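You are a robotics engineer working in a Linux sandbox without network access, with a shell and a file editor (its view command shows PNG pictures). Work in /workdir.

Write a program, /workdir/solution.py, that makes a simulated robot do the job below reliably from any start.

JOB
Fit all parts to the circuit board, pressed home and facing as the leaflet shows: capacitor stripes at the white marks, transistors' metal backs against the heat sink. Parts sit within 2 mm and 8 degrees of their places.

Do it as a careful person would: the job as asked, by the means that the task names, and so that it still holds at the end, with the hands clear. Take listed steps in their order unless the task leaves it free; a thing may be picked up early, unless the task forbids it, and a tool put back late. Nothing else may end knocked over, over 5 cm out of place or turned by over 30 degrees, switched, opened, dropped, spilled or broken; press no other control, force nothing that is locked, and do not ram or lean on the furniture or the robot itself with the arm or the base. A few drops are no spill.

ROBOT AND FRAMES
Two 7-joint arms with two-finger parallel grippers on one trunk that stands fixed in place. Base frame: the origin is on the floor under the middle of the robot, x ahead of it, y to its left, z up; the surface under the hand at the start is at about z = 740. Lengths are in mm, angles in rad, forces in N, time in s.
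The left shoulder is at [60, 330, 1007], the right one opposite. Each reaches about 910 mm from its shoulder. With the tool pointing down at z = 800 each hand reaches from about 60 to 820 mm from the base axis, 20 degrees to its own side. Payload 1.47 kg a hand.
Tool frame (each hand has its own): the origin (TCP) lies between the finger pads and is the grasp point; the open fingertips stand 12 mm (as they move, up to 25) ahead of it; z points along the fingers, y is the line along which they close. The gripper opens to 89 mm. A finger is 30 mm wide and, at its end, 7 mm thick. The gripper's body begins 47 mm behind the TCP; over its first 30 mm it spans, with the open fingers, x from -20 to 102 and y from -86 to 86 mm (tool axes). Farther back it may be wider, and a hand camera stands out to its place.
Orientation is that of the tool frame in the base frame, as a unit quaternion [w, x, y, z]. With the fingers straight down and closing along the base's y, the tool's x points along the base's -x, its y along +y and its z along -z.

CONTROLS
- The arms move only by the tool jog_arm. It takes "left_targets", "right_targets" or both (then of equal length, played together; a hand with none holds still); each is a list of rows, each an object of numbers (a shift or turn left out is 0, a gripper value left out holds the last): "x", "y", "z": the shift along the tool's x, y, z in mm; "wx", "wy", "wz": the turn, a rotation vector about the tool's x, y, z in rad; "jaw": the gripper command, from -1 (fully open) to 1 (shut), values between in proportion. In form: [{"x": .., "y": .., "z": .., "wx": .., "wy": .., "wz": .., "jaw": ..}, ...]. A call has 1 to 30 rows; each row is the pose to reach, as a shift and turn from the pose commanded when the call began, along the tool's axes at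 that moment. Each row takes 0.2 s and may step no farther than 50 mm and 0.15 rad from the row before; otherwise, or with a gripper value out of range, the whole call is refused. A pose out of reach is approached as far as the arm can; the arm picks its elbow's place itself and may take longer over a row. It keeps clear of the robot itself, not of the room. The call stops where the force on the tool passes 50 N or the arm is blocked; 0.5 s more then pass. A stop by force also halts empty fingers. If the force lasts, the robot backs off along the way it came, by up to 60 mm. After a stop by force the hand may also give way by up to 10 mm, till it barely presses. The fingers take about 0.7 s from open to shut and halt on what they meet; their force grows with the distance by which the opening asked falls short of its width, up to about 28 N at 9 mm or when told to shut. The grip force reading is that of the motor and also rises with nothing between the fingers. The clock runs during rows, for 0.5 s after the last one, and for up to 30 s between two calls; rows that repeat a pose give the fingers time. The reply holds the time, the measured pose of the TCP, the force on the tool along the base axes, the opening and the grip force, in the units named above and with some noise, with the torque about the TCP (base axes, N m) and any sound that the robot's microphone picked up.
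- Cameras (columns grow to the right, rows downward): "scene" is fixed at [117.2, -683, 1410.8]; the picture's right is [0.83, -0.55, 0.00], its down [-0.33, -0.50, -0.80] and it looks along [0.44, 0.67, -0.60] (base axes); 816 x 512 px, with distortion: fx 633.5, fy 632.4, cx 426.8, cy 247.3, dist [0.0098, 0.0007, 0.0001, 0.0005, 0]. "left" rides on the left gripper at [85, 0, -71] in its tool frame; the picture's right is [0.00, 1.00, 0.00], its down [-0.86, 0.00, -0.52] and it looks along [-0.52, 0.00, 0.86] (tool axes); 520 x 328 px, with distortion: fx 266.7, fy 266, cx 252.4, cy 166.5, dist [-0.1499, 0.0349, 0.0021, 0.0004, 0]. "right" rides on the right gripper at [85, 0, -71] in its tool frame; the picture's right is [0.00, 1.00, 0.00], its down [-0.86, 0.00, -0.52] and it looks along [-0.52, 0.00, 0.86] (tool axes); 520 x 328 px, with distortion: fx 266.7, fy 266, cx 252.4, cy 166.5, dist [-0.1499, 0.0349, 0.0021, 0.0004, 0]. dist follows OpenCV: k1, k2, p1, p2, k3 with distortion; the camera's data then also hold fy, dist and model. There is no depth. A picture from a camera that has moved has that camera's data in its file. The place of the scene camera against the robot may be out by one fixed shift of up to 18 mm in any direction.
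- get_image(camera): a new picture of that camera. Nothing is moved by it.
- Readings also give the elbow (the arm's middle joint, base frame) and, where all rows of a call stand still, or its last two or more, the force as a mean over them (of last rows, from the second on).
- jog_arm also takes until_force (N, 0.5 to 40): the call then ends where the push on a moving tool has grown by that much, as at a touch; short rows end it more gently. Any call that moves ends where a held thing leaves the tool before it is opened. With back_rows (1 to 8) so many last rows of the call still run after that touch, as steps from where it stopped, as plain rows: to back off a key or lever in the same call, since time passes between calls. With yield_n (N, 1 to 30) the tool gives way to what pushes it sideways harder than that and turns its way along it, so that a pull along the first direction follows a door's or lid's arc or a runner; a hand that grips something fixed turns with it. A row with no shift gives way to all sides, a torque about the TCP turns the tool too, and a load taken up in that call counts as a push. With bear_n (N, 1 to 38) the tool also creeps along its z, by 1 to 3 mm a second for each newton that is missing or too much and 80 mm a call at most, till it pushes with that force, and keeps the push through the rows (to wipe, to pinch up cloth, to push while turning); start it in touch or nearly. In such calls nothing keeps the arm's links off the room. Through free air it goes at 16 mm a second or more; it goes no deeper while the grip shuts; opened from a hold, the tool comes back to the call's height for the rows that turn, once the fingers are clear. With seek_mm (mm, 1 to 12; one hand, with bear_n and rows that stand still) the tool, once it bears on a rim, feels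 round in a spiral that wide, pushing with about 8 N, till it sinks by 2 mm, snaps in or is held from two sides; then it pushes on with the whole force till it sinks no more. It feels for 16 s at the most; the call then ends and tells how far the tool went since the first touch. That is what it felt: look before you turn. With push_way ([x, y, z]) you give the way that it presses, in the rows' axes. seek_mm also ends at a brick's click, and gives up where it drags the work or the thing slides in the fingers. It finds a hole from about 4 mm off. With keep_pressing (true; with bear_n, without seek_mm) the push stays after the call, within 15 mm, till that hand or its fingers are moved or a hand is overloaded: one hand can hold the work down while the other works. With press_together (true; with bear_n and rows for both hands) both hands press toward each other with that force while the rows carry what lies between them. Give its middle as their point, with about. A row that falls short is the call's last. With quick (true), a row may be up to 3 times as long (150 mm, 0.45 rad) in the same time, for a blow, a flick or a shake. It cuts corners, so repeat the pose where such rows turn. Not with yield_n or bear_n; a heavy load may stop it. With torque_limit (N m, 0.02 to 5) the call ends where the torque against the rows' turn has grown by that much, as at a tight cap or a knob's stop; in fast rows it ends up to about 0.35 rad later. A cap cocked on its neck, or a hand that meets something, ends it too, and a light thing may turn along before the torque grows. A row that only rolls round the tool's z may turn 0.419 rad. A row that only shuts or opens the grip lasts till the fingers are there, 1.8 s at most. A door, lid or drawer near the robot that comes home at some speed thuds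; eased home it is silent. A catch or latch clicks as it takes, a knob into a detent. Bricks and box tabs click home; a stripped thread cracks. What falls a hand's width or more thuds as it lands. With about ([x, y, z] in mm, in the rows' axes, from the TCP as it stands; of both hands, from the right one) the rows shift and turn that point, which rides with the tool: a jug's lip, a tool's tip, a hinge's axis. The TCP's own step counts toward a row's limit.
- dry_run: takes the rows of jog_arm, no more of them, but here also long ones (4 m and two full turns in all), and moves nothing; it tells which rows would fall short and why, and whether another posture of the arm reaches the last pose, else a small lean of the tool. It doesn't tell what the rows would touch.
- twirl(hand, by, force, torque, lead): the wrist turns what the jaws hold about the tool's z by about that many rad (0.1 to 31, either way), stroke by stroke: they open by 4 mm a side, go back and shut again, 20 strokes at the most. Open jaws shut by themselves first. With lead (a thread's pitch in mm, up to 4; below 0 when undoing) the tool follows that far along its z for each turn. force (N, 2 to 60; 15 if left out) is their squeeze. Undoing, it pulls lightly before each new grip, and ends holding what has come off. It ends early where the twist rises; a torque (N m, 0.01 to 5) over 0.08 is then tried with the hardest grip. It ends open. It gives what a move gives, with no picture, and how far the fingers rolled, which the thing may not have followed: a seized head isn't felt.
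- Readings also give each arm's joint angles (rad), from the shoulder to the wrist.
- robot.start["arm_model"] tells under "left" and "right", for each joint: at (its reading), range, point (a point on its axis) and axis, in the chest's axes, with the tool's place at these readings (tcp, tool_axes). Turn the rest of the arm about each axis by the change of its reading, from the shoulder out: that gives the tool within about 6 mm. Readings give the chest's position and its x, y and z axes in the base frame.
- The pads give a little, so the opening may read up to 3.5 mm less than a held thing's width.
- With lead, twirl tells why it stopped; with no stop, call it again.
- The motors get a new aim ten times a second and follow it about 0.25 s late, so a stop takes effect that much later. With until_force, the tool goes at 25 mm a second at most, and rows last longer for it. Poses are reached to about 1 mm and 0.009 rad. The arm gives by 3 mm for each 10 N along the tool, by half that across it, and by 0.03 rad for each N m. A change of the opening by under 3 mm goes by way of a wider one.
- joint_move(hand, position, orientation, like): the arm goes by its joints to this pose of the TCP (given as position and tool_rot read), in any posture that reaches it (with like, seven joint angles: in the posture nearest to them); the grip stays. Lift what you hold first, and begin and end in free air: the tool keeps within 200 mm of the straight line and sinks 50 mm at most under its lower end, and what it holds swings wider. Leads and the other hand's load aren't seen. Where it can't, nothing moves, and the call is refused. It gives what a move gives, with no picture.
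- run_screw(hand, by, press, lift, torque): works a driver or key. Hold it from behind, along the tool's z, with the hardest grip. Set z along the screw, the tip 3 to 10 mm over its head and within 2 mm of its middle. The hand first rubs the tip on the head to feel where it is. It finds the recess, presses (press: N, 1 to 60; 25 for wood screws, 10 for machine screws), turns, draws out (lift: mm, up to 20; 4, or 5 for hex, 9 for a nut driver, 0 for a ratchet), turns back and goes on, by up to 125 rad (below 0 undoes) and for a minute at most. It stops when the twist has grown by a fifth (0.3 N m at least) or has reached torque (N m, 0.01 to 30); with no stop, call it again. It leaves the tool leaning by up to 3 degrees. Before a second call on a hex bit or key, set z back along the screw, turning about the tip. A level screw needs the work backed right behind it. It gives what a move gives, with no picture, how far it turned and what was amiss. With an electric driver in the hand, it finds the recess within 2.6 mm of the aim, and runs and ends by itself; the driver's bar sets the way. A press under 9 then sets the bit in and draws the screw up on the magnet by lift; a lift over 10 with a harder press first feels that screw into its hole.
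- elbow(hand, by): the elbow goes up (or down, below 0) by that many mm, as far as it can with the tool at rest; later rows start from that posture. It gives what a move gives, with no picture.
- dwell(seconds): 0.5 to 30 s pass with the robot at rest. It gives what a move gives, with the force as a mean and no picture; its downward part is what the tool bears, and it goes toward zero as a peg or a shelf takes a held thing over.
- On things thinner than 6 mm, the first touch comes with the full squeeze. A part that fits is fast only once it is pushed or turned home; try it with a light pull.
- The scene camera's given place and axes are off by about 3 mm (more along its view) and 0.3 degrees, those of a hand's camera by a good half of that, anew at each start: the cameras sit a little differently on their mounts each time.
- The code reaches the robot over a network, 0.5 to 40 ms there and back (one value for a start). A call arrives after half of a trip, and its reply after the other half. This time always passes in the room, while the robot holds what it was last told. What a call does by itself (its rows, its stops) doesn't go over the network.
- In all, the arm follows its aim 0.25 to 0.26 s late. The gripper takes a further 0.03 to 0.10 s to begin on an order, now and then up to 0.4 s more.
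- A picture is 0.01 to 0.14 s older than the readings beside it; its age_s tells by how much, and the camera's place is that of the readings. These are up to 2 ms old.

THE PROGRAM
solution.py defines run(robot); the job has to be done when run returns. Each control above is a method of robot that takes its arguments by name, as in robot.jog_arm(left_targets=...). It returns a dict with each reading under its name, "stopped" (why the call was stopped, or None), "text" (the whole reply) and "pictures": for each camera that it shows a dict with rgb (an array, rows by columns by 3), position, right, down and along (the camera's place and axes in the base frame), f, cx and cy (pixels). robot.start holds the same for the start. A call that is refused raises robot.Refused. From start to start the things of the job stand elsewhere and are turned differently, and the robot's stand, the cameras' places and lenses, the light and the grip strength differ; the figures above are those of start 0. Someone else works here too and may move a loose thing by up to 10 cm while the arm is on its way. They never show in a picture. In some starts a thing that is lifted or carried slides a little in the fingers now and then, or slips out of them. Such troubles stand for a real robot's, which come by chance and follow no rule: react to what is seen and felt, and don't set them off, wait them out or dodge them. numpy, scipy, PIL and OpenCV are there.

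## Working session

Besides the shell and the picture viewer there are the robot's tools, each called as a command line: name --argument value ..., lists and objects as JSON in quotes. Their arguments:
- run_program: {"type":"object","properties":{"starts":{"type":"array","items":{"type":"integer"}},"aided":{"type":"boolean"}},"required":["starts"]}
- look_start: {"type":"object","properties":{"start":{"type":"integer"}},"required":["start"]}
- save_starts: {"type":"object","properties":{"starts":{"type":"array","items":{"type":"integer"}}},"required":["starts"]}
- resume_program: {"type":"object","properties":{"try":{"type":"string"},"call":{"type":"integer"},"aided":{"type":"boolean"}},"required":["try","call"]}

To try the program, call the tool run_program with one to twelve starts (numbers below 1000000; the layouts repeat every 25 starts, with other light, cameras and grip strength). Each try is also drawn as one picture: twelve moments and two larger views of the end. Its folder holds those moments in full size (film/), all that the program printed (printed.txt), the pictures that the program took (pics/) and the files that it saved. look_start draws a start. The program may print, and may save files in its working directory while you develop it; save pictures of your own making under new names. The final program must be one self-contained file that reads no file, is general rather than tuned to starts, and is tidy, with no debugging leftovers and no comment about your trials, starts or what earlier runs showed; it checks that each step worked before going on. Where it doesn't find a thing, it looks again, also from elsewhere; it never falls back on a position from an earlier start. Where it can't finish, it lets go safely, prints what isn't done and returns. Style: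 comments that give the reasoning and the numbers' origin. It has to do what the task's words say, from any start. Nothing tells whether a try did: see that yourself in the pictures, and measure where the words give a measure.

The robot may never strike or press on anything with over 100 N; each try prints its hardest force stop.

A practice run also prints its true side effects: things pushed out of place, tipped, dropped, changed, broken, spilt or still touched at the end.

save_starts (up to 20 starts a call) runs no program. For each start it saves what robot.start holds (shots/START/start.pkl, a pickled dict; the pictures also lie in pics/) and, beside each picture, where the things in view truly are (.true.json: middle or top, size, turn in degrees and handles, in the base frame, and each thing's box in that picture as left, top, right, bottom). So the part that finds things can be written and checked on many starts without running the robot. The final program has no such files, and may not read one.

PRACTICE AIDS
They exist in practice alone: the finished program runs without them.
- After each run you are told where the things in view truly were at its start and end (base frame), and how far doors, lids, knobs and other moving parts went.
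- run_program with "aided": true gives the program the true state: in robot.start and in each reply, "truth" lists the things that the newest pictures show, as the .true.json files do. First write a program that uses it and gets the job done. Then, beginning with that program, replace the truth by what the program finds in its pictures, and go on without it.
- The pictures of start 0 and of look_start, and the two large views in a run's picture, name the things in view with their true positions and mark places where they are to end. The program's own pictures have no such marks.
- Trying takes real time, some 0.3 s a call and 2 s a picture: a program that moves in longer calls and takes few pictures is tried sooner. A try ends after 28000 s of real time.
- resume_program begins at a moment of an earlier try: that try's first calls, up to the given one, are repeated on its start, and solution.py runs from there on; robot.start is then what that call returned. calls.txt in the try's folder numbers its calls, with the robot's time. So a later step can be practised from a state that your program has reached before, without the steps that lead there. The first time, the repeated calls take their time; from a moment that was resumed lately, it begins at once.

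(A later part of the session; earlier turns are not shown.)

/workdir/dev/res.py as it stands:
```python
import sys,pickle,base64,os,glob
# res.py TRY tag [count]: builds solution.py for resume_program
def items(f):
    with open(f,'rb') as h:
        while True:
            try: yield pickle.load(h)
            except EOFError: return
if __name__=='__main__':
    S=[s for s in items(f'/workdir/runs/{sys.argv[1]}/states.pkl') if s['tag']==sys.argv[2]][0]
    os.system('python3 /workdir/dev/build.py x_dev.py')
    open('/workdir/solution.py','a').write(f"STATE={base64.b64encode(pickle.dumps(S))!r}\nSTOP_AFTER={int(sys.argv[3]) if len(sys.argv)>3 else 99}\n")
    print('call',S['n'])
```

run_program --starts '[118,119,120,121,123,131,125,126,127,128]' --aided true

```text
start 118: the program ran to its end; ended at 2395 s after 1438 calls; force stops 0; side effects: none; picture: runs/031_start118/film.png
truly, at the start (base frame, mm): power transistor middle [440.0, 286.0, 771.0], turned -90.0 degrees; power transistor middle [440.0, 238.0, 771.0], turned -90.0 degrees; power transistor middle [440.0, 190.0, 771.0], turned 90.0 degrees; power transistor middle [440.0, 142.0, 771.0], turned -90.0 degrees; heat sink middle [604.0, 173.0, 763.0], turned 90.0 degrees; capacitor middle [572.0, -177.0, 764.0], turned -157.0 degrees; capacitor middle [596.0, -293.0, 752.0], turned -104.0 degrees; capacitor middle [570.0, -426.0, 759.0], turned 19.0 degrees; choke coil middle [302.0, -284.0, 759.0], turned -41.0 degrees; relay middle [607.0, -146.0, 757.0], turned 27.0 degrees; screw terminal middle [249.0, 171.0, 758.0], turned 55.0 degrees; screw terminal middle [416.0, 357.0, 747.0], turned -29.0 degrees; logic card middle [374.0, 146.0, 772.0], turned -90.0 degrees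; orange blade fuse middle [589.0, -232.0, 751.0], turned 7.0 degrees; yellow blade fuse middle [271.0, -41.0, 755.0], turned -52.0 degrees; circuit board fixture middle [445.0, -39.0, 766.0], turned -90.0 degrees
truly, at the end (base frame, mm): power transistor middle [484.0, -57.0, 778.0], turned -90.0 degrees; power transistor middle [484.0, -21.0, 778.0], turned -90.0 degrees; power transistor middle [484.0, -93.0, 778.0], turned -90.0 degrees; power transistor middle [484.0, 15.0, 778.0], turned -90.0 degrees; heat sink middle [497.0, -39.0, 785.0], turned -90.0 degrees; capacitor middle [443.0, -39.0, 783.0], turned -90.0 degrees; capacitor middle [443.0, 41.0, 783.0], turned -90.0 degrees; capacitor middle [443.0, 1.0, 783.0], turned -90.0 degrees; choke coil middle [443.0, -79.0, 781.0], turned -90.0 degrees; relay middle [443.0, -121.0, 788.0], turned -90.0 degrees; screw terminal middle [393.0, 9.0, 776.0], turned -90.0 degrees; screw terminal middle [393.0, 45.0, 776.0], turned -90.0 degrees; logic card middle [395.0, -37.0, 788.0], turned -90.0 degrees; orange blade fuse middle [395.0, -83.0, 786.0], turned 90.0 degrees; yellow blade fuse middle [395.0, -122.0, 786.0], turned 90.0 degrees; circuit board fixture middle [445.0, -39.0, 766.0], turned -90.0 degrees
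sim 2395 real 2020 cpu 122 MB 332 calls 1438 insp 38 | transistor1@114 inspect: it slipped out of the fingers | transistor4@397 inspect: it slipped out of the fingers | heat sink1@678 press_home: it slipped out of the fingers | heat sink1@901 inspect: it slipped out of the fingers | choke1@1570 pick_up: it slipped out of the fingers | choke1@1655 inspect: it slipped out of the fingers | terminal2@1924 inspect: it slipped out of the fingers

start 119: the program ran to its end; ended at 1572 s after 937 calls; force stops 0; side effects: none; picture: runs/031_start119/film.png
truly, at the start (base frame, mm): power transistor middle [490.0, 336.0, 771.0], turned -90.0 degrees; power transistor middle [490.0, 288.0, 771.0], turned -90.0 degrees; power transistor middle [490.0, 240.0, 771.0], turned 90.0 degrees; power transistor middle [490.0, 192.0, 771.0], turned -90.0 degrees; heat sink middle [684.0, 284.0, 750.0], turned 69.0 degrees; capacitor middle [555.0, -179.0, 776.0], turned -90.0 degrees; capacitor middle [663.0, -293.0, 753.0], turned 91.0 degrees; capacitor middle [518.0, -397.0, 753.0], turned -12.0 degrees; choke coil middle [337.0, -224.0, 759.0], turned 79.0 degrees; relay middle [654.0, -41.0, 757.0], turned -34.0 degrees; screw terminal middle [369.0, 270.0, 763.0], turned -107.0 degrees; screw terminal middle [597.0, 87.0, 758.0], turned 46.0 degrees; logic card middle [424.0, 196.0, 772.0], turned -90.0 degrees; orange blade fuse middle [343.0, 0.0, 755.0], turned 121.0 degrees; yellow blade fuse middle [673.0, -252.0, 744.0], turned 56.0 degrees; circuit board fixture middle [495.0, 11.0, 766.0], turned -90.0 degrees
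truly, at the end (base frame, mm): power transistor middle [534.0, -43.0, 778.0], turned -90.0 degrees; power transistor middle [534.0, -7.0, 778.0], turned -90.0 degrees; power transistor middle [534.0, 65.0, 778.0], turned -90.0 degrees; power transistor middle [534.0, 29.0, 778.0], turned -90.0 degrees; heat sink middle [547.0, 11.0, 785.0], turned -90.0 degrees; capacitor middle [493.0, 91.0, 783.0], turned -90.0 degrees; capacitor middle [493.0, 11.0, 783.0], turned -90.0 degrees; capacitor middle [493.0, 51.0, 783.0], turned -90.0 degrees; choke coil middle [493.0, -29.0, 781.0], turned 90.0 degrees; relay middle [493.0, -71.0, 788.0], turned -90.0 degrees; screw terminal middle [443.0, 59.0, 776.0], turned -90.0 degrees; screw terminal middle [443.0, 95.0, 776.0], turned -90.0 degrees; logic card middle [445.0, 13.0, 788.0], turned -90.0 degrees; orange blade fuse middle [445.0, -33.0, 786.0], turned -90.0 degrees; yellow blade fuse middle [445.0, -72.0, 786.0], turned -90.0 degrees
sim 1572 real 1318 cpu 51 MB 336 calls 937 insp 22 |

start 120: the program ran to its end; ended at 1727 s after 1037 calls; force stops 0; side effects: none; picture: runs/031_start120/film.png
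truly, at the start (base frame, mm): power transistor middle [540.0, 286.0, 771.0], turned -90.0 degrees; power transistor middle [540.0, 238.0, 771.0], turned -90.0 degrees; power transistor middle [540.0, 190.0, 771.0], turned 90.0 degrees; power transistor middle [540.0, 142.0, 771.0], turned -90.0 degrees; heat sink middle [610.0, 211.0, 778.0], turned -90.0 degrees; capacitor middle [698.0, -171.0, 752.0], turned -139.0 degrees; capacitor middle [719.0, -267.0, 753.0], turned -134.0 degrees; capacitor middle [605.0, -349.0, 776.0], turned 90.0 degrees; choke coil middle [431.0, -52.0, 759.0], turned 140.0 degrees; relay middle [368.0, -200.0, 768.0], turned -166.0 degrees; screw terminal middle [674.0, 200.0, 763.0], turned 90.0 degrees; screw terminal middle [395.0, 16.0, 758.0], turned 79.0 degrees; logic card middle [474.0, 146.0, 772.0], turned -90.0 degrees; orange blade fuse middle [703.0, -305.0, 744.0], turned 35.0 degrees; yellow blade fuse middle [408.0, -238.0, 755.0], turned -103.0 degrees; circuit board fixture middle [545.0, -39.0, 766.0], turned -90.0 degrees
truly, at the end (base frame, mm): power transistor middle [584.0, -57.0, 778.0], turned -90.0 degrees; power transistor middle [584.0, -93.0, 778.0], turned -90.0 degrees; power transistor middle [584.0, 15.0, 778.0], turned -90.0 degrees; power transistor middle [584.0, -21.0, 778.0], turned -90.0 degrees; heat sink middle [597.0, -39.0, 785.0], turned -90.0 degrees; capacitor middle [543.0, 41.0, 783.0], turned -90.0 degrees; capacitor middle [543.0, -38.0, 783.0], turned -90.0 degrees; capacitor middle [543.0, 2.0, 783.0], turned -90.0 degrees; choke coil middle [543.0, -79.0, 781.0], turned 90.0 degrees; relay middle [543.0, -121.0, 788.0], turned -90.0 degrees; screw terminal middle [493.0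, 46.0, 776.0], turned -90.0 degrees; screw terminal middle [493.0, 9.0, 776.0], turned -90.0 degrees; logic card middle [495.0, -37.0, 788.0], turned -90.0 degrees; orange blade fuse middle [495.0, -82.0, 786.0], turned 90.0 degrees; yellow blade fuse middle [495.0, -122.0, 786.0], turned 90.0 degrees
sim 1727 real 1528 cpu 60 MB 302 calls 1037 insp 26 | transistor2@175 inspect: it slipped out of the fingers | transistor2@220 inspect: it slipped out of the fingers

start 121: the program ran to its end; ended at 3078 s after 1740 calls; force stops 0; side effects: none; picture: runs/031_start121/film.png
truly, at the start (base frame, mm): power transistor middle [540.0, 386.0, 771.0], turned -90.0 degrees; power transistor middle [540.0, 338.0, 771.0], turned -90.0 degrees; power transistor middle [540.0, 290.0, 771.0], turned 90.0 degrees; power transistor middle [540.0, 242.0, 771.0], turned -90.0 degrees; heat sink middle [610.0, 311.0, 778.0], turned -90.0 degrees; capacitor middle [705.0, -87.0, 753.0], turned -91.0 degrees; capacitor middle [605.0, -189.0, 776.0], turned 0.0 degrees; capacitor middle [632.0, -346.0, 753.0], turned 46.0 degrees; choke coil middle [407.0, 45.0, 760.0], turned 9.0 degrees; relay middle [666.0, -222.0, 765.0], turned -29.0 degrees; screw terminal middle [461.0, 492.0, 747.0], turned -23.0 degrees; screw terminal middle [710.0, 287.0, 747.0], turned -43.0 degrees; logic card middle [474.0, 246.0, 772.0], turned -90.0 degrees; orange blade fuse middle [371.0, -267.0, 755.0], turned 129.0 degrees; yellow blade fuse middle [410.0, 12.0, 755.0], turned -42.0 degrees; circuit board fixture middle [545.0, 61.0, 766.0], turned -90.0 degrees
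truly, at the end (base frame, mm): power transistor middle [531.0, 200.0, 753.0], turned -79.0 degrees; power transistor middle [583.0, 44.0, 778.0], turned -90.0 degrees; power transistor middle [583.0, 79.0, 778.0], turned -90.0 degrees; power transistor middle [583.0, 115.0, 778.0], turned -90.0 degrees; heat sink middle [597.0, 62.0, 785.0], turned -90.0 degrees; capacitor middle [543.0, 62.0, 783.0], turned -90.0 degrees; capacitor middle [543.0, 101.0, 783.0], turned -90.0 degrees; capacitor middle [543.0, 141.0, 783.0], turned -90.0 degrees; choke coil middle [543.0, 21.0, 781.0], turned -90.0 degrees; relay middle [543.0, -21.0, 788.0], turned -90.0 degrees; screw terminal middle [493.0, 110.0, 776.0], turned -90.0 degrees; screw terminal middle [493.0, 146.0, 776.0], turned -90.0 degrees; logic card middle [495.0, 63.0, 788.0], turned -90.0 degrees; orange blade fuse middle [495.0, 17.0, 786.0], turned -90.0 degrees; yellow blade fuse middle [495.0, -22.0, 788.0], turned 90.0 degrees
Not fitted: the transistor at [ 38.35 -54.  ] mm from the board's middle; no hand can get at it.
sim 3078 real 2551 cpu 451 MB 333 calls 1738 insp 28 | transistor2@200 press_home: it slipped out of the fingers | transistor2@222 best_pick: no hand can get at it | transistor4@364 best_pick: no hand can get at it | transistor4@378 best_pick: no hand can get at it | transistor4@392 best_pick: no hand can get at it | transistor4@632 best_pick: no hand can get at it | transistor4@649 best_pick: no hand can get at it | transistor4@664 best_pick: no hand can get at it | transistor4@679 best_pick: no hand can get at it | transistor4@880 best_pick: no hand can get at it | transistor4@894 best_pick: no hand can get at it | transistor4@909 best_pick: no hand can get at it | transistor4@923 best_pick: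 no hand can get at it | transistor4@1071 pick_up: it was moved | transistor4@1100 best_pick: no hand can get at it | transistor4@1112 best_pick: no hand can get at it | transistor4@1128 best_pick: no hand can get at it | transistor4@1142 best_pick: no

start 123: the program ran to its end; ended at 1790 s after 1037 calls; force stops 0; side effects: none; picture: runs/031_start123/film.png
truly, at the start (base frame, mm): power transistor middle [640.0, 286.0, 771.0], turned -90.0 degrees; power transistor middle [640.0, 238.0, 771.0], turned -90.0 degrees; power transistor middle [640.0, 190.0, 771.0], turned 90.0 degrees; power transistor middle [640.0, 142.0, 771.0], turned -90.0 degrees; heat sink middle [797.0, 234.0, 757.0], turned 96.0 degrees; capacitor middle [813.0, -282.0, 752.0], turned -93.0 degrees; capacitor middle [812.0, -319.0, 752.0], turned 110.0 degrees; capacitor middle [747.0, -454.0, 753.0], turned 9.0 degrees; choke coil middle [518.0, -13.0, 759.0], turned -107.0 degrees; relay middle [517.0, -125.0, 768.0], turned -78.0 degrees; screw terminal middle [557.0, 374.0, 747.0], turned -41.0 degrees; screw terminal middle [691.0, 352.0, 747.0], turned 129.0 degrees; logic card middle [574.0, 146.0, 772.0], turned -90.0 degrees; orange blade fuse middle [462.0, -297.0, 755.0], turned 17.0 degrees; yellow blade fuse middle [757.0, -383.0, 755.0], turned -154.0 degrees; controller job board middle [610.0, -39.0, 751.0], turned -90.0 degrees
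truly, at the end (base frame, mm): power transistor middle [684.0, -93.0, 778.0], turned -90.0 degrees; power transistor middle [684.0, 15.0, 778.0], turned -90.0 degrees; power transistor middle [684.0, -57.0, 778.0], turned -90.0 degrees; power transistor middle [684.0, -21.0, 778.0], turned -90.0 degrees; heat sink middle [698.0, -39.0, 785.0], turned -90.0 degrees; capacitor middle [644.0, 41.0, 783.0], turned -90.0 degrees; capacitor middle [644.0, 1.0, 783.0], turned -90.0 degrees; capacitor middle [644.0, -39.0, 783.0], turned -90.0 degrees; choke coil middle [644.0, -79.0, 781.0], turned -90.0 degrees; relay middle [644.0, -121.0, 788.0], turned -90.0 degrees; screw terminal middle [594.0, 9.0, 776.0], turned -90.0 degrees; screw terminal middle [594.0, 45.0, 776.0], turned -90.0 degrees; logic card middle [595.0, -37.0, 788.0], turned -90.0 degrees; orange blade fuse middle [596.0, -83.0, 786.0], turned 90.0 degrees; yellow blade fuse middle [596.0, -122.0, 786.0], turned 90.0 degrees
sim 1790 real 1487 cpu 56 MB 316 calls 1037 insp 25 | heat sink1@403 pull_free: it slipped out of the fingers | capacitor1@556 close_on: the fingers did not close on it as they should

start 131: the program ran to its end; ended at 2095 s after 1250 calls; force stops 0; side effects: none; picture: runs/031_start131/film.png
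truly, at the start (base frame, mm): power transistor middle [440.0, 286.0, 771.0], turned -90.0 degrees; power transistor middle [440.0, 238.0, 771.0], turned -90.0 degrees; power transistor middle [440.0, 190.0, 771.0], turned 90.0 degrees; power transistor middle [440.0, 142.0, 771.0], turned -90.0 degrees; heat sink middle [510.0, 211.0, 778.0], turned -90.0 degrees; capacitor middle [597.0, -211.0, 759.0], turned -122.0 degrees; capacitor middle [625.0, -323.0, 753.0], turned 135.0 degrees; capacitor middle [574.0, -462.0, 753.0], turned 100.0 degrees; choke coil middle [665.0, -179.0, 753.0], turned -36.0 degrees; relay middle [282.0, -148.0, 768.0], turned -88.0 degrees; screw terminal middle [597.0, 231.0, 750.0], turned 69.0 degrees; logic card middle [374.0, 146.0, 772.0], turned -90.0 degrees; orange blade fuse middle [485.0, -437.0, 744.0], turned 92.0 degrees; yellow blade fuse middle [572.0, -273.0, 755.0], turned 19.0 degrees; circuit board fixture middle [445.0, -39.0, 766.0], turned -90.0 degrees; controller job board middle [410.0, -39.0, 751.0], turned -90.0 degrees
truly, at the end (base frame, mm): power transistor middle [484.0, -57.0, 778.0], turned -90.0 degrees; power transistor middle [484.0, -21.0, 778.0], turned -90.0 degrees; power transistor middle [484.0, -93.0, 778.0], turned -90.0 degrees; power transistor middle [484.0, 15.0, 778.0], turned -90.0 degrees; heat sink middle [497.0, -39.0, 785.0], turned -90.0 degrees; capacitor middle [443.0, 1.0, 783.0], turned -90.0 degrees; capacitor middle [443.0, 41.0, 783.0], turned -90.0 degrees; capacitor middle [443.0, -39.0, 783.0], turned -90.0 degrees; choke coil middle [443.0, -79.0, 781.0], turned -90.0 degrees; relay middle [443.0, -121.0, 788.0], turned -91.0 degrees; screw terminal middle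 [393.0, 9.0, 776.0], turned -90.0 degrees; screw terminal middle [393.0, 45.0, 776.0], turned -90.0 degrees; logic card middle [395.0, -37.0, 788.0], turned -90.0 degrees; orange blade fuse middle [395.0, -83.0, 786.0], turned -90.0 degrees; yellow blade fuse middle [395.0, -122.0, 786.0], turned 90.0 degrees; circuit board fixture middle [445.0, -39.0, 766.0], turned -90.0 degrees
sim 2095 real 1891 cpu 68 MB 305 calls 1250 insp 32 | capacitor1@517 inspect: it slipped out of the fingers | capacitor1@596 inspect: it slipped out of the fingers | capacitor3@1042 inspect: it slipped out of the fingers | choke1@1306 close_on: the fingers met something on their way | yellow fuse1@1754 pick_up: it slipped out of the fingers

start 125: the program ran to its end; ended at 1722 s after 1018 calls; force stops 0; side effects: none; picture: runs/031_start125/film.png
truly, at the start (base frame, mm): power transistor middle [540.0, 286.0, 771.0], turned -90.0 degrees; power transistor middle [540.0, 238.0, 771.0], turned -90.0 degrees; power transistor middle [540.0, 190.0, 771.0], turned 90.0 degrees; power transistor middle [540.0, 142.0, 771.0], turned -90.0 degrees; heat sink middle [682.0, 232.0, 761.0], turned 74.0 degrees; capacitor middle [701.0, -229.0, 753.0], turned 135.0 degrees; capacitor middle [605.0, -289.0, 776.0], turned 0.0 degrees; capacitor middle [715.0, -327.0, 759.0], turned 110.0 degrees; choke coil middle [402.0, -311.0, 759.0], turned 99.0 degrees; relay middle [429.0, -176.0, 768.0], turned -145.0 degrees; screw terminal middle [441.0, 12.0, 758.0], turned -134.0 degrees; screw terminal middle [363.0, 113.0, 758.0], turned 5.0 degrees; logic card middle [474.0, 146.0, 772.0], turned -90.0 degrees; orange blade fuse middle [409.0, -41.0, 755.0],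 turned -73.0 degrees; yellow blade fuse middle [663.0, -302.0, 755.0], turned 125.0 degrees; circuit board fixture middle [545.0, -39.0, 766.0], turned -90.0 degrees
truly, at the end (base frame, mm): power transistor middle [584.0, -93.0, 778.0], turned -90.0 degrees; power transistor middle [584.0, -56.0, 778.0], turned -90.0 degrees; power transistor middle [584.0, 15.0, 778.0], turned -90.0 degrees; power transistor middle [584.0, -21.0, 778.0], turned -90.0 degrees; heat sink middle [597.0, -39.0, 785.0], turned -90.0 degrees; capacitor middle [543.0, 41.0, 783.0], turned -90.0 degrees; capacitor middle [543.0, -39.0, 783.0], turned -90.0 degrees; capacitor middle [543.0, 1.0, 783.0], turned -90.0 degrees; choke coil middle [543.0, -79.0, 781.0], turned -90.0 degrees; relay middle [543.0, -121.0, 788.0], turned -90.0 degrees; screw terminal middle [493.0, 46.0, 776.0], turned -90.0 degrees; screw terminal middle [493.0, 9.0, 776.0], turned -90.0 degrees; logic card middle [495.0, -37.0, 788.0], turned -90.0 degrees; orange blade fuse middle [495.0, -82.0, 786.0], turned 90.0 degrees; yellow blade fuse middle [495.0, -122.0, 786.0], turned 90.0 degrees
sim 1722 real 1531 cpu 55 MB 332 calls 1017 insp 25 |

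start 126: the program ran to its end; ended at 1688 s after 966 calls; force stops 0; side effects: none; picture: runs/031_start126/film.png
truly, at the start (base frame, mm): power transistor middle [640.0, 236.0, 771.0], turned -90.0 degrees; power transistor middle [640.0, 188.0, 771.0], turned -90.0 degrees; power transistor middle [640.0, 140.0, 771.0], turned 90.0 degrees; power transistor middle [640.0, 92.0, 771.0], turned -90.0 degrees; heat sink middle [813.0, 139.0, 750.0], turned -90.0 degrees; capacitor middle [705.0, -279.0, 776.0], turned -90.0 degrees; capacitor middle [705.0, -339.0, 776.0], turned 0.0 degrees; capacitor middle [748.0, -496.0, 752.0], turned 179.0 degrees; choke coil middle [522.0, -338.0, 766.0], turned 108.0 degrees; relay middle [765.0, -348.0, 768.0], turned -18.0 degrees; screw terminal middle [546.0, 32.0, 758.0], turned -111.0 degrees; screw terminal middle [471.0, 202.0, 758.0], turned -17.0 degrees; logic card middle [574.0, 96.0, 772.0], turned -90.0 degrees; orange blade fuse middle [756.0, -238.0, 755.0], turned 87.0 degrees; yellow blade fuse middle [501.0, -31.0, 755.0], turned -47.0 degrees; controller job board middle [610.0, -89.0, 751.0], turned -90.0 degrees
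truly, at the end (base frame, mm): power transistor middle [684.0, -71.0, 778.0], turned -90.0 degrees; power transistor middle [684.0, -143.0, 778.0], turned -90.0 degrees; power transistor middle [684.0, -107.0, 778.0], turned -90.0 degrees; power transistor middle [684.0, -35.0, 778.0], turned -90.0 degrees; heat sink middle [697.0, -88.0, 785.0], turned -90.0 degrees; capacitor middle [643.0, -9.0, 783.0], turned -90.0 degrees; capacitor middle [643.0, -89.0, 783.0], turned -90.0 degrees; capacitor middle [643.0, -49.0, 783.0], turned -90.0 degrees; choke coil middle [643.0, -129.0, 781.0], turned 90.0 degrees; relay middle [643.0, -171.0, 788.0], turned -90.0 degrees; screw terminal middle [593.0, -5.0, 776.0], turned -90.0 degrees; screw terminal middle [593.0, -41.0, 776.0], turned -90.0 degrees; logic card middle [595.0, -87.0, 788.0], turned -90.0 degrees; orange blade fuse middle [595.0, -133.0, 786.0], turned -90.0 degrees; yellow blade fuse middle [595.0, -172.0, 786.0], turned -90.0 degrees
sim 1688 real 1507 cpu 54 MB 312 calls 963 insp 24 |

start 127: the program ran to its end; ended at 1708 s after 995 calls; force stops 0; side effects: none; picture: runs/031_start127/film.png
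truly, at the start (base frame, mm): power transistor middle [590.0, 386.0, 771.0], turned -90.0 degrees; power transistor middle [590.0, 338.0, 771.0], turned -90.0 degrees; power transistor middle [590.0, 290.0, 771.0], turned 90.0 degrees; power transistor middle [590.0, 242.0, 771.0], turned -90.0 degrees; heat sink middle [749.0, 348.0, 751.0], turned 92.0 degrees; capacitor middle [775.0, -46.0, 752.0], turned -88.0 degrees; capacitor middle [743.0, -209.0, 757.0], turned -35.0 degrees; capacitor middle [745.0, -238.0, 759.0], turned -6.0 degrees; choke coil middle [467.0, -111.0, 764.0], turned -98.0 degrees; relay middle [452.0, 1.0, 768.0], turned 81.0 degrees; screw terminal middle [704.0, 452.0, 747.0], turned -132.0 degrees; screw terminal middle [463.0, 146.0, 758.0], turned 31.0 degrees; logic card middle [524.0, 246.0, 772.0], turned -90.0 degrees; orange blade fuse middle [707.0, -137.0, 755.0], turned 101.0 degrees; yellow blade fuse middle [619.0, -322.0, 744.0], turned -31.0 degrees; circuit board fixture middle [595.0, 61.0, 766.0], turned -90.0 degrees
truly, at the end (base frame, mm): power transistor middle [634.0, 79.0, 778.0], turned -90.0 degrees; power transistor middle [634.0, 43.0, 778.0], turned -90.0 degrees; power transistor middle [634.0, 7.0, 778.0], turned -90.0 degrees; power transistor middle [634.0, 115.0, 778.0], turned -90.0 degrees; heat sink middle [647.0, 61.0, 785.0], turned -90.0 degrees; capacitor middle [593.0, 141.0, 783.0], turned -90.0 degrees; capacitor middle [593.0, 61.0, 783.0], turned -90.0 degrees; capacitor middle [593.0, 101.0, 783.0], turned -90.0 degrees; choke coil middle [593.0, 21.0, 781.0], turned -90.0 degrees; relay middle [593.0, -21.0, 788.0], turned -90.0 degrees; screw terminal middle [543.0, 109.0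, 776.0], turned -90.0 degrees; screw terminal middle [543.0, 146.0, 776.0], turned -90.0 degrees; logic card middle [545.0, 63.0, 788.0], turned -90.0 degrees; orange blade fuse middle [545.0, 18.0, 786.0], turned -90.0 degrees; yellow blade fuse middle [545.0, -21.0, 786.0], turned 90.0 degrees
sim 1708 real 1471 cpu 54 MB 332 calls 991 insp 24 |

start 128: the program ran to its end; ended at 1867 s after 1128 calls; force stops 0; side effects: none; picture: runs/031_start128/film.png
truly, at the start (base frame, mm): power transistor middle [590.0, 286.0, 771.0], turned -90.0 degrees; power transistor middle [590.0, 238.0, 771.0], turned -90.0 degrees; power transistor middle [590.0, 190.0, 771.0], turned 90.0 degrees; power transistor middle [590.0, 142.0, 771.0], turned -90.0 degrees; heat sink middle [729.0, 232.0, 761.0], turned -99.0 degrees; capacitor middle [776.0, -221.0, 753.0], turned 79.0 degrees; capacitor middle [742.0, -322.0, 757.0], turned 109.0 degrees; capacitor middle [673.0, -435.0, 753.0], turned -65.0 degrees; choke coil middle [430.0, -68.0, 759.0], turned 135.0 degrees; relay middle [453.0, -339.0, 768.0], turned 48.0 degrees; screw terminal middle [547.0, 335.0, 747.0], turned -169.0 degrees; screw terminal middle [655.0, 101.0, 758.0], turned -7.0 degrees; logic card middle [524.0, 146.0, 772.0], turned -90.0 degrees; orange blade fuse middle [530.0, -424.0, 744.0], turned 57.0 degrees; yellow blade fuse middle [745.0, -415.0, 744.0], turned 36.0 degrees; controller job board middle [560.0, -39.0, 751.0], turned -90.0 degrees
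truly, at the end (base frame, mm): power transistor middle [634.0, -21.0, 778.0], turned -90.0 degrees; power transistor middle [634.0, -57.0, 778.0], turned -90.0 degrees; power transistor middle [634.0, 15.0, 778.0], turned -90.0 degrees; power transistor middle [634.0, -93.0, 778.0], turned -90.0 degrees; heat sink middle [647.0, -39.0, 785.0], turned -90.0 degrees; capacitor middle [593.0, 41.0, 783.0], turned -90.0 degrees; capacitor middle [593.0, 1.0, 783.0], turned -90.0 degrees; capacitor middle [593.0, -39.0, 783.0], turned -90.0 degrees; choke coil middle [593.0, -79.0, 781.0], turned 90.0 degrees; relay middle [593.0, -121.0, 788.0], turned -90.0 degrees; screw terminal middle [543.0, 9.0, 776.0], turned -90.0 degrees; screw terminal middle [543.0, 45.0, 776.0], turned -90.0 degrees; logic card middle [545.0, -37.0, 788.0], turned -90.0 degrees; orange blade fuse middle [545.0, -83.0, 786.0], turned 90.0 degrees; yellow blade fuse middle [545.0, -122.0, 786.0], turned -90.0 degrees
sim 1866 real 1557 cpu 58 MB 332 calls 1125 insp 28 | heat sink1@440 inspect: it slipped out of the fingers | BOARD@683[1.5 1. ] | capacitor2@716 inspect: it slipped out of the fingers | BOARD@843[-1.5 -1. ] | BOARD@967[ 0. -1.] | BOARD@1065[1.5 1. ] | terminal1@1215 inspect: it slipped out of the fingers | logic card1@1774 pull_free: it slipped out of the fingers
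```

```bash
cd /workdir; export OMP_NUM_THREADS=1 OPENBLAS_NUM_THREADS=1; awk '$1>=195 && $1<=225 || $1>=345 && $1<=400' runs/031_start121/log.txt | cut -c1-200; echo; awk '/######## yellow/{f=1} /######## orange/{f=0} f' runs/031_start121/log.txt | cut -c1-200; cat src/m7*.py; cat src/m1*.py; cd dev; python3 rp.py 031_start121 221,222,363,364 300 raw
```

```text
   196    #128 joint_move left F [-0.5, -0.2, -0.3] w 4.9 [-38.6 209.   76.1] 
   198    #129 joint_move left F [0.4, 0.6, -0.1] w 4.9 [-39.2 219.9 110. ] 
   200    #130 joint_move DROP [array([38., 18., 10.])] [0.1, 88.9] stopped (left hand): the held thing left the tool; the comma
   200    SETBACK it slipped out of the fingers
   200   recover 
   213    search transistor 4 pictures 0.9
   213     found transistor [-19. 138. -18.] ERR[0.4 0.4 0. ] yaw1 tilt9(90)
   213     look_at transistor [-19. 138. -18.] z[-0.96 -0.22 -0.16]
   222      = locate logic card q1.87 c1.43[1.4] o0.66 lead293 d[1.1 0.4 2.9] 3.1deg ERR[0.3 0.5 3.3] yaw-0 tilt3(0)
   222      = locate transistor q1.54 c0.60[0.5 0.1 1.1] o0.54 lead299 d[-0.3 -0.5  2.7] 9.9deg ERR[ 0.2 -0.2  1.8] yaw1 tilt1(90)
   222    SETBACK no hand can get at it
   222   recover 
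   222    look_at transistor [ -5. 229.   7.] z[0.04 0.04 1.  ]
   347   check_fitted 
   356    = board_movement [0.5 0. ] 0.25deg m0.8 v0.79 check_fitted [([545.0, 61.0], -90.0)]
   356    = locate transistor q1.53 c1.25[1.9 0.2 1.4] o0.53 lead112 d[0.8 0.  0.2] 4.4deg ERR[ 0.4 -0.3  0.2] yaw1 tilt3(1)
   356    there q1.46 c1.18[1.9 0.2 1.1] o0.51 lead0 d[0.4 0.2 0.3] 0.8deg
   356  fill ######## transistor4 cpu 31 real 316 call 226
   356    look_at transistor [-20. 138. -15.] z[-0.98 -0.2  -0.01]
   364     = locate logic card q1.55 c2.30[2.5 2.5 1.5] o0.54 lead992 d[-0.9 -0.3 -2.4] 3.1deg ERR[-0.7  0.   0.8] yaw-0 tilt1(0)
   364     = locate transistor q1.67 c0.59[0.4 0.4 0.9] o0.59 lead375 d[-0.1 -0.2 -0.4] 2.1deg ERR[ 0.1 -0.4  1.4] yaw0 tilt0(90)
   364    SETBACK no hand can get at it
   364   recover 
   364    look_at transistor [-20. 137. -16.] z[-0.98 -0.2  -0.01]
   378     = locate logic card q1.69 c2.20[1.4 2.5 2. ] o0.59 lead972 d[ 0.4 -0.   0.5] 1.6deg ERR[-0.3  0.   1.3] yaw-1 tilt1(0)
   378     = locate transistor q1.64 c0.76[0.9 0.2 1.1] o0.57 lead480 d[-0.   0.1  0.1] 1.8deg ERR[ 0.1 -0.4  1.4] yaw-0 tilt-0(90)
   378    SETBACK no hand can get at it
   378   recover 
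   378    look_at transistor [-20. 137. -16.] z[-0.98 -0.18  0.  ]
   392     = locate logic card q1.80 c2.05[1.3 2.5 1. ] o0.63 lead503 d[ 0.1 -0.1 -0.1] 0.7deg ERR[-0.1 -0.1  1.2] yaw-0 tilt1(0)
   392     = locate transistor q1.58 c0.61[1.1 0.1 0.6] o0.55 lead298 d[ 0. -0. -0.] 1.1deg ERR[ 0.1 -0.3  1.4] yaw0 tilt-0(90)
   392    SETBACK no hand can get at it
   392   recover 

  2459  fill ######## yellow fuse1 cpu 336 real 2003 call 1412
  2459    look_at yellow fuse [-137.  -53.  -15.] z[-0.66 -0.75  0.03]
  2469     = locate yellow fuse q1.83 c2.60[2.5 2.5 2.7] o0.64 lead857 d[-0.3  0.3  1.3] 180.0deg ERR[ 0.3 -0.3  1.1] yaw0 tilt1(87)
  2469   pick_up left w29.0 cost5.0 z[-1.  0. -0.] y[ 0. -1. -0.] tip[-1.2  0.  -8.5] lean2
  2476    = still_there True q1.87 c2.38[2.4] o0.66 lead0
  2482     let_go 
  2486     SETBACK the fingers did not close on it as they should
  2486   recover 
  2486    look_at yellow fuse [-138.  -53.  -14.] z[-0.66 -0.75  0.03]
  2498     = locate yellow fuse q1.63 c2.28[2.5 1.6 2.6] o0.57 lead740 d[ 2.6 -3.2 -0.5] 1.4deg ERR[-0.1 -0.6  0.6] yaw0 tilt1(87)
  2498   pick_up left w29.0 cost7.5 z[-0.5  0.  -0.9] y[ 0. -1. -0.] tip[11.2  0.   8.9] lean58
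  2505    = still_there True q0.88 c2.11[2.1] o0.31 lead0
  2511    = close_on width 29.2 of 29.0 off [-0.8 -0.5 -1. ]
  2515   inspect left
  2538    = fit_in_hand q1.37 c2.22[1.9 2.4 2.5 2. ] o0.48 lead1180 d[-2.5 -0.2 -1.5] 3.1deg w29.5 y[ 0. -1.  0.]
  2538   = inspect ERR[-0.6  0.6  1.4] yaw1 tilt0(62)
  2538   press_home left lean27
  2540    #1460 joint_move left F [0.3, 0.2, -1.0] w 29.2 [ -47.  -124.1   88.8] 
  2542    #1461 joint_move left F [-0.2, -0.2, 0.2] w 29.2 [-50.  -83.2  62.8] 
  2544    #1462 jog_arm left F [-0.3, 0.5, 0.6] w 29.2 [-50.7 -83.4  24.4] 
  2545    #1463 jog_arm left F [-1.6, -0.5, 1.8] w 29.2 [-50.5 -83.3  22.7] 
  2547    #1464 jog_arm left F [0.0, -0.7, 0.0] w 29.2 [-50.3 -83.1  21.4] stopped in row 3 (left hand): FORCE
  2550    #1465 jog_arm left F [-1.8, 0.2, 7.5] M [0.0, -0.09, -0.01] 10  w 29.2 [-50.5 -83.3  19.5] 
  2566    #1466 jog_arm left F [1.7, -1.3, 6.3] M [-0.11, -0.25, -0.22] 12 seek w 29.2 [-50.7 -83.2  16.7] 
  2572    #1467 jog_arm left F [0.0, 0.3, 0.3] M [0.03, 0.01, -0.13] 12 seek w 29.2 [-48.3 -82.6  15.1] heard: snap stopped in row 2 (left hand): it sank and bears again, or is held from two sides; th
  2572   = press_home True [-1.7 -0.4  4.6] 2.9deg
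  2572   let_go 
  2577   press_on 
  2578    #1470 joint_move left F [-0.4, -0.1, 0.1] w 37.2 [-52.2 -83.5 112.2] 
  2579    #1471 jog_arm left F [-0.1, 0.2, -0.1] w 0.0 [-51.9 -83.3 112.8] 
  2582    #1472 jog_arm left F [-0.4, -0.2, 0.3] w 0.0 [-51.9 -82.1  65.7] 
  2584    #1473 jog_arm left F [-0.9, 0.2, 1.6] w 0.0 [-51.9 -83.1  56.2] 
  2586    #1474 jog_arm left F [0.0, 0.5, 0.2] w 0.0 [-51.8 -83.6 106.6] 
  2586   check_fitted 
  2597    = board_movement [ 0.5 -0.5] 0.00deg m0.7 v0.31 check_fitted [([545.0, 61.0], -90.0)]
  2597    = locate yellow fuse q1.26 c1.68[1.6 1.9 1.3] o0.44 lead277 d[0.4 0.6 2.7] 1.2deg ERR[0.3 0.6 1.2] yaw0 tilt1(0)
  2597    there q1.13 c1.68[1.4 2.  1.4] o0.39 lead0 d[-0.1  0.2  1.6] 0.9deg


# ---------------------------------------------------------------- choosing grasps
# A grasp is the tool's pose in the part's frame, the width held and a cost. Costs are in
# one loose unit: 1 is about what a lean of 35 degrees or a 4 mm shallow grip adds in risk.

GRASP = np.dtype([("pose", float, (4, 4)), ("width", float), ("cost", float)])
PASS_COST = 2.5  # of handing a part from one hand to the other
ABOVE = 52.0  # so high over its home, a part's pins clear the heat sink, the tallest part
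PICK_SPARE, RELEASE_SPARE = 2.5, 1.3  # the least that each finger stands off a part when the hand is open


def grasp_list(rows):
    return np.array(rows, GRASP).view(np.recarray)


def joined(*lists):
    return np.concatenate(lists).view(np.recarray)


def with_costs(grasps, cost):
    grasps = grasps.copy()
    grasps.cost = cost
    return grasps


def sample(grasps, count):
    """Some of the grasps that are possible: the cheapest, and others of every sort."""
    grasps = grasps[np.isfinite(grasps.cost)]
    order = np.argsort(grasps.cost)
    return grasps[np.r_[order[:count // 4], RANDOM.permutation(order[count // 4:])][:count]]


def hands(T, widths, spare):
    """The boxes of hands at these tool poses, with all that they sweep when opened by spare a side."""
    boxes = np.empty((len(T), len(hand_boxes(OPEN)), 4, 4))
    for width in set(widths):
        boxes[widths == width] = placed(T[widths == width], hand_boxes(width, width + 2 * spare))
    return boxes


def without_clashes(kind, grasps):
    """Nothing but the pads may touch the part; its boxes are up to 1.5 mm too large where it is round."""
    return grasps[gaps(hands(grasps.pose, grasps.width + 3.2, 0)[:, :4], kind.boxes, 1) > 0]


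@functools.cache
def square_grasps(kind):
    """Grasps on opposite faces: every 15 degrees round each closing axis, at several depths and side shifts."""
    rows = []
    for axis, width, bulk, extra in kind.holds:
        points = (np.indices((9, 9, 9)).reshape(3, -1).T / 4 - 1) * bulk[3, :3] @ bulk[:3, :3].T
        points = points[abs(points @ axis) < 0.01]
        for z in turn(rad(np.arange(0, 360, 15))[:, None] * axis) @ (X if abs(axis[2]) > 0.5 else Z):
            R = facing(z, np.cross(axis, z))
            across, _, along = (points @ R).T
            half, deep = across.max(), 2 * along.max()
            partly = [half + PAD_HALF - covered for covered in (7, 10, 14, 19) if covered < 2 * half - 3]
            sides = [0] + [s * by for by in ((17, 36) if half > 40 else partly) for s in (1, -1)]
            depths = {*np.minimum([5.5, 7, 9, 12, 16, 21], deep + 4), deep - 1.6, deep - 2.3}
            for side, depth in itertools.product(sides, depths):
                end = depth - deep / 2
                inside = np.minimum(np.minimum(end - along, along - end + 30), PAD_HALF - abs(across - side))
                if inside.max() > np.clip(deep - 2.5, 1, 3.5) and depth < 30:
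                    touched = points[inside > 0]
                    length = np.sqrt(12 * touched.var(0).sum()) + 0.1
                    lever = norm(bulk[:3, 3] + touched.mean(0) - kind.middle)
                    cost = extra + 4 / inside.max() + 6 / length + lever / 40
                    T = pose(R, bulk[:3, 3] + R @ (side, 0, end - tip(width)))
                    rows += [(T, width, cost), (T @ pose(turn(np.pi * Z)), width, cost)]
    return without_clashes(kind, grasp_list(rows))


def rough_grasps(part):
    """Grasps from above on whatever sticks out, for a part whose faces can't be got at. It will turn in them."""
    kind, rows = part.kind, []
    points = np.r_[kind.edges[:, :3], kind.points[kind.few]]
    # The headings count from the part's most level axis, so that some of them are square to it.
    level = part.pose[:3, np.argmin(abs(part.pose[2, :3]) - 0.3 * Y * (kind.radius > 50))]
    leans = np.r_[0, (14, 24, 34, 44) + RANDOM.uniform(-5, 5, 4)]  # by chance, so that another call finds others
    turns = turn(np.arctan2(level[1], level[0]) * Z) @ downward_turns(leans, 90 if kind.radius > 50 else 15)
    sides = (0, 20, -20, 42, -42) if kind.radius > 50 else (0, 9, -9, 16, -16)
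    depths = 2.7 * 1.3 ** (np.arange(8) + np.r_[0, RANDOM.uniform(-0.5, 0.5, 7)])
    for R in part.pose[:3, :3].T @ turns[abs(turns[:, 2, 1]) < 0.4]:
        p = (points - kind.middle) @ R
        for side, depth in itertools.product(sides, depths):
            end = p[:, 2].min() + depth
            inside = np.minimum(end - p[:, 2], PAD_HALF - abs(p[:, 0] - side))
            near, firm = p[inside > -1, 1], p[inside > min(2.5, depth / 2)]
            # The widest points must lie well inside the pads, and so nearly opposite that friction holds.
            if len(firm) and max(5, np.ptp(near) - 1) < np.ptp(firm[:, 1]) < 70:
                contacts = [firm[s * firm[:, 1] > (s * firm[:, 1]).max() - 0.7] for s in (1, -1)]
                a, b = (contact.mean(0) for contact in contacts)
                sharp = 6 / (1 + max(np.ptp(contact[:, 0]) for contact in contacts))  # two corners skid off the pads
                width, skew = np.ceil(np.ptp(near)), norm((a - b)[::2]) / (a - b)[1]
                T = pose(R, kind.middle + R @ (side, (near.max() + near.min()) / 2, end - tip(width)))
                rows += [(T, width, 2.7 + sharp + 8 * skew + 10 / depth + norm(a + b) / 40)] * int(skew < 0.6)
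    return grasp_list(rows)


def lean(T):
    return np.arccos(np.clip(-T[..., 2, 2], -1, 1))


def hovering(arm, T):
    """The pose that a hand comes to a grasp from: above all loose parts, and easier to reach."""
    return shift(15 * Z + 15 * unit((arm.shoulder - T[..., :3, 3]) * (1, 1, 0))) @ T @ shift(-55 * Z)


def reach_costs(arm, P, grasps, picking, obstacles):
    """What it costs to pick up or to fit a part at P with these grasps; inf where it can't be done.

    obstacles: sets of boxes, each with the least gap that the open hand must leave to it.
    """
    T = P @ grasps.pose
    most_lean, spare = (62, PICK_SPARE) if picking else (48, RELEASE_SPARE)
    before = hovering(arm, T) if picking else shift(ABOVE * Z) @ T
    slant = lean(T) / rad(35)  # pressed by a hand that leans more than this, parts tip over in their holes
    cost = np.where(lean(T) < rad(most_lean), grasps.cost + slant ** 2 + (0 if picking else slant ** 6), np.inf)
    for boxes, least in obstacles:
        k = np.flatnonzero(np.isfinite(cost))
        if len(k) and len(boxes):
            near = boxes[gaps(boxes[:, None], box(*(P[:3, 3, None] + [-330, 330]))[None], 1) < 1]
            gap = gaps(hands(T[k], grasps.width[k], spare), near, 4)
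            cost[k] += np.where(gap > least, 0.06 * (4 - gap) ** 2 + 3 * (gap < 1), np.inf)
    # Solving for the joints is slow, so only the 150 best and 350 others are tried.
    k = np.argsort(cost)[:np.isfinite(cost).sum()]
    k = np.r_[k[:150], RANDOM.permutation(k[150:])[:350]]
    total, awkward = np.full(len(cost), np.inf), np.zeros(len(cost))
    for poses in (T, before):
        q, more = arm.solve(poses[k])
        awkward[k] += more / 2
        k = k[np.isfinite(more) & (gaps(arm.links(q), obstacles[0][0], 15) >= 15)]
    total[k] = cost[k] + awkward[k]
    return total


def passing_costs(givers, takers):
    """For each pair of grasps, the taker's cost plus that of passing; inf where the jaws would meet."""
    def jaws(grasps):
        boxes = grasps.pose @ shift((tip(grasps.width)[:, None] - 20) * Z)
        boxes[:, 3, :3] = np.array([PAD_HALF, 6.5, 20]) + grasps.width[:, None] / 2 * Y
        return boxes[:, None]

    i, j = np.indices((len(givers), len(takers))).reshape(2, -1)
    # The hands' bodies need their fingers to point at least 70 degrees apart.
    apart = np.arccos(np.clip((givers.pose[i, :3, 2] * takers.pose[j, :3, 2]).sum(1), -1, 1))
    gap = np.full(len(i), -1.0)
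    k = np.flatnonzero(apart > rad(70))
    gap[k] = gaps(jaws(givers)[i[k]], jaws(takers)[j[k]], 5)
    cost = PASS_COST + takers.cost[j] + 0.1 * (5 - gap) ** 2 + 0.3 * abs(apart - rad(105))
    return np.where(gap > 1.8, cost, np.inf).reshape(len(givers), len(takers))


class Plan:
    """The ways to bring a part of one kind to one home, as things stand on the board."""

    def __init__(self, cell, kind, home):
        self.cell, self.kind, self.home = cell, kind, home
        self.hard = np.concatenate([cell.fixed()] + [p.boxes() for p in cell.parts if p.fitted])
        self.grasps, self.known_takers = square_grasps(kind), {}
        self.fitters = {arm: sample(with_costs(self.grasps, self.fitting_costs(arm, self.grasps).min(0)), 160)
                        for arm in cell.arms}

    def fitting_costs(self, arm, grasps, least=1.2):
        """Of pressing the part home with these grasps, for each way that it may face."""
        off_centre = norm(apply(grasps.pose, 18 * Z)[:, :2], axis=1) / 40
        return np.array([reach_costs(arm, self.home @ way, grasps, False, [(self.hard, least)]) + off_centre
                         for way in self.kind.ways])

    def takers(self, arm):
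        """Grasps with which this arm may take the part over: to fit it, or to hand it back."""
        if arm not in self.known_takers:
            grasps = sample(self.grasps, 400)
            back = passing_costs(grasps, self.fitters[arm.other]).min(1, initial=np.inf)
            self.known_takers[arm] = joined(self.fitters[arm], sample(with_costs(grasps, grasps.cost + back), 140))
        return self.known_takers[arm]

    def picks(self, arm, part, grasps, least):
        """Those of the grasps that pick the part up, the best first, with the cost of the whole way home."""
        # The fingers may brush other loose parts aside.
        hard = np.concatenate([self.hard, arm.other.resting_room()])
        costs = reach_costs(arm, part.pose, grasps, True, [(hard, least), (self.cell.loose(part), -4)])
        grasps = sample(with_costs(grasps, costs), 400)
        onward = self.fitting_costs(arm, with_costs(grasps, 0)).min(0)
        if len(grasps) and (grasps.cost + onward).min() > 4:
            onward = np.minimum(onward, passing_costs(grasps, self.takers(arm.other)).min(1, initial=np.inf))
        # A part that can't be brought home from where it lies can still be laid down elsewhere.
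        grasps.cost += np.minimum(onward, 15)
        return grasps[np.argsort(grasps.cost)]

    def best_pick(self, part):
        """The arm and the grasp to pick the part up with. Grasps like those that failed on it cost more."""
        best = None
        # Where nothing else will do, the fingers may graze the bench; the force guard stops them.
        for rough, least in [(False, 1.2), (True, 1.2), (False, 0.2)] + [(True, 0.2), (True, -0.5)] * 3:
            if best and (best[1].cost < 14 or least < 1):
                break
            grasps = rough_grasps(part) if rough else self.grasps
            if self.cell.jammed(part):  # it is best levered out by a deep grasp, half a rad off its row of pins
                off_row = np.arccos(np.minimum(1, abs(grasps.pose[:, 1, 1])))
                grasps = with_costs(grasps, 8 * (grasps.cost + 2 * (off_row - 0.5) ** 2))
            for failed in part.failed_grasps:
                grasps = with_costs(grasps, grasps.cost + 3 * (abs(grasps.pose[:, :3, 1] @ failed[:3, 1]) > 0.9)
                                    * (1 + (grasps.pose[:, :3, 2] @ failed[:3, 2] > 0.9)) / 2)
            for arm in self.cell.arms:
                for grasp in self.picks(arm, part, grasps, least)[:1]:
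                    if not best or grasp.cost < best[1].cost:
                        best = arm, grasp
        if not best:
            raise Setback("no hand can get at it")
        return best

    def handover(self, giver, held):
        """The best taker's grasp for a part held so, and the part's pose for the handover; or None."""
        takers = self.takers(giver.other)
        takers = with_costs(takers, passing_costs(held, takers)[0])
        takers = takers[np.isfinite(takers.cost)]
        takers = takers[gaps(hands(takers.pose, takers.width, 4), hands(held.pose, held.width, 4)[0], 2) > 1.5]
        for taker in takers[np.argsort(takers.cost)][:12]:
            P = meeting_pose(giver, held[0], taker, self.kind)
            if P is not None:
                return taker, P
        return None


def stations(holder, count):
    """A choice of places for the hands to meet, and their costs.

    As a part may slip, the best are low over the nearer foam pad, far from the board and the bench's edge.
    """
    places = np.array(list(itertools.product((-130, -70, -10, 40), (-250, -195, -100, 0, 100, 195, 250),
                                             (70, 95, 130, 180))), float)
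    x, y, z = places.T
    floor = support(places)
    cost = (z / 100 + np.maximum(0, -x) / 130 + 1.3 * (floor > FOAM_TOP) + 0.2 * (floor < FOAM_TOP)
            + abs(y - holder.tool[1, 3]) / 700)
    k = RANDOM.choice(len(places), count, p=np.exp(-cost) / np.exp(-cost).sum())
    return places[k], cost[k]


def meeting_pose(giver, given, taken, kind):
    """A pose of the part in which both arms reach their grasps, each coming from its own side; or None."""
    a, b = given.pose[:3, 2], taken.pose[:3, 2]
    # Turned so, the fingers form a V that opens upward; it may also lean and swivel.
    V = facing(-giver.sign * Y, -Z) @ facing(a - b, a + b + (0.003, 0.002, 0.001)).T
    leans = np.arange(0, 360, 30) if norm(a + b) < 0.8 else np.arange(-60, 61, 20)
    R = np.array([turn(rad(swivel) * Z) @ turn(rad(tip_over) * X) @ turn(rad(roll) * Y) @ V
                  for swivel in (-30, 0, 30) for tip_over in (-20, 0, 20) for roll in leans])
    places, cost = stations(giver, 300)
    R = RANDOM.choice(R, len(places))
    P = pose(R, places - R @ kind.middle)
    obstacles, bodies = giver.cell.obstacles(), []
    for arm, grasp, back in ((giver.other, taken, 60), (giver, given, 60), (giver.other, taken, 0), (giver, given, 0)):
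        T = P @ grasp.pose @ shift(-back * Z)
        q, awkward = arm.solve(T)
        body = arm.body(q, T, hand_boxes(grasp.width, grasp.width + 12))
        keep = np.isfinite(awkward) & (gaps(body, obstacles, 25) > 24)
        P, cost, bodies = P[keep], (cost + awkward / 2 + lean(T) ** 2 / 8)[keep], [b[keep] for b in bodies + [body]]
    # The last five boxes are the wrist and the links.
    cost[np.minimum(gaps(bodies[2][:, -5:], bodies[3]), gaps(bodies[3][:, -5:], bodies[2])) < 20] = np.inf
    return P[cost.argmin()] if np.isfinite(cost).any() else None


# ---------------------------------------------------------------- the bench

(UNKNOWN, WOOD, MAT, FOAM, PCB, STEEL, BLACK, METAL, WHITE, BLUE, GREEN, RED, YELLOW, ORANGE,
 COPPER, GOLD, FINS, PRINT, PIN, FINGER, GILT) = range(21)

TABLE_HEIGHT = 740.0  # in the base frame, from the task
TABLE, MAT_TOP, FOAM_TOP = -30.0, -19.0, -7.0  # heights against the board's top face
FOAM_PADS = [np.array([-10.0, y, FOAM_TOP]) for y in (248, -248)]

GROUND = np.array([
    box((-235, 600), (-900, 900), (-90, TABLE), WOOD),
    box((-205, 135), (-360, 360), (-40, MAT_TOP - 0.5), WOOD),  # the tray under the mat
    box((-195, 125), (-350, 350), (-40, MAT_TOP), MAT),
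    box((-115, 95), (153, 343), (-40, FOAM_TOP), FOAM),
    box((-115, 95), (-343, -153), (-40, FOAM_TOP), FOAM)])

BENCH = np.array([
    *GROUND,
    box((-80, 80), (-124, 124), (-40, -0.1), STEEL),  # the fixture
    box((-65, 65), (-105, 105), (-40, 0), PCB),
    *(box(x, (s * 102, s * 121), (-40, 5), STEEL) for x in ((-33, -23), (21, 31)) for s in (1, -1)),  # its clamps
    box((-18, 14), (-98, -66), (-5, 10.5), STEEL),  # the relay's socket
    box((-55.5, -44.5), (-18, 22), (-5, 8.5), WHITE),  # the card's slot
    box((-56.5, -43.5), (-60.5, -27.5), (-5, 10.5), ORANGE),  # the fuse holders
    box((-56.5, -43.5), (-99.5, -66.5), (-5, 10.5), YELLOW)])

ROOM = np.array([
    box((-1500, 600), (625, 700), (-90, 900)), box((430, 600), (-900, 700), (-90, 900)),  # walls
    box((-1500, -440), (575, 700), (200, 900)),  # the hooks of the pegboard beside the left elbow
    box((-350, 600), (-1500, -760), (-90, 280))])  # the things on the next bench

LOOSE_LAYER = box((-235, 300), (-560, 560), (TABLE, 22))[None]  # where a part may be that has not been seen

# The solder rings (x, y, outer radius): heat sink, transistors, capacitors, choke, terminals.
RINGS = np.array([(52, y, 3.0) for y in (64, -64)]
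                 + [(38.35, y + d, 2.1) for y in (54, 18, -18, -54) for d in (5.45, 0, -5.45)]
                 + [(-2, y + d, 2.2) for y in (80, 40, 0) for d in (5, -5)]
                 + [(-2, -40 + d, 2.3) for d in (8, -8)]
                 + [(-52, y + d, 2.3) for y in (84, 48) for d in (6.5, -6.5)])
RING_POINTS = RINGS * [1, 1, 0]

# The leaflet is a sheet 420 wide that leans back by 30 degrees from its foot.
LEAFLET_LEAN = turn(rad(30) * Y)
LEAFLET = np.concatenate([placed(pose(LEAFLET_LEAN), box((0, 5), (-210, 210), (0, 310), WHITE)[None]),
                          box((0, 190), (-210, 210), (0, 2), WHITE)[None]])
# Till it is found, it may stand anywhere behind the tray.
LEAFLET_ROOM = placed(pose(LEAFLET_LEAN, (170, 0, TABLE)), box((0, 200), (-630, 630), (0, 310))[None])


def height_map():
    """The bench's height at each whole mm, from -500 to 500 both ways."""
    heights = np.full((1001, 1001), TABLE, np.float32)
    for b in BENCH[1:]:
        (i0, j0), (i1, j1) = (np.int32(500 + b[:2, 3] + s * b[3, :2]) for s in (-1, 1))
        heights[i0:i1, j0:j1] = np.maximum(heights[i0:i1, j0:j1], b[2, 3] + b[3, 2])
    return cv2.erode(heights, np.ones((5, 5), np.uint8))  # steps are known to 2 mm only


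HEIGHTS = height_map()
RIMS = cv2.dilate(HEIGHTS, np.ones((19, 19), np.uint8))  # the highest within 7 mm


def support(points, heights=HEIGHTS):
    """The height of the bench under these points."""
    at = np.clip(points[..., :2] + 500, 0, 1000).astype(int)
    return heights[at[..., 0], at[..., 1]]
```

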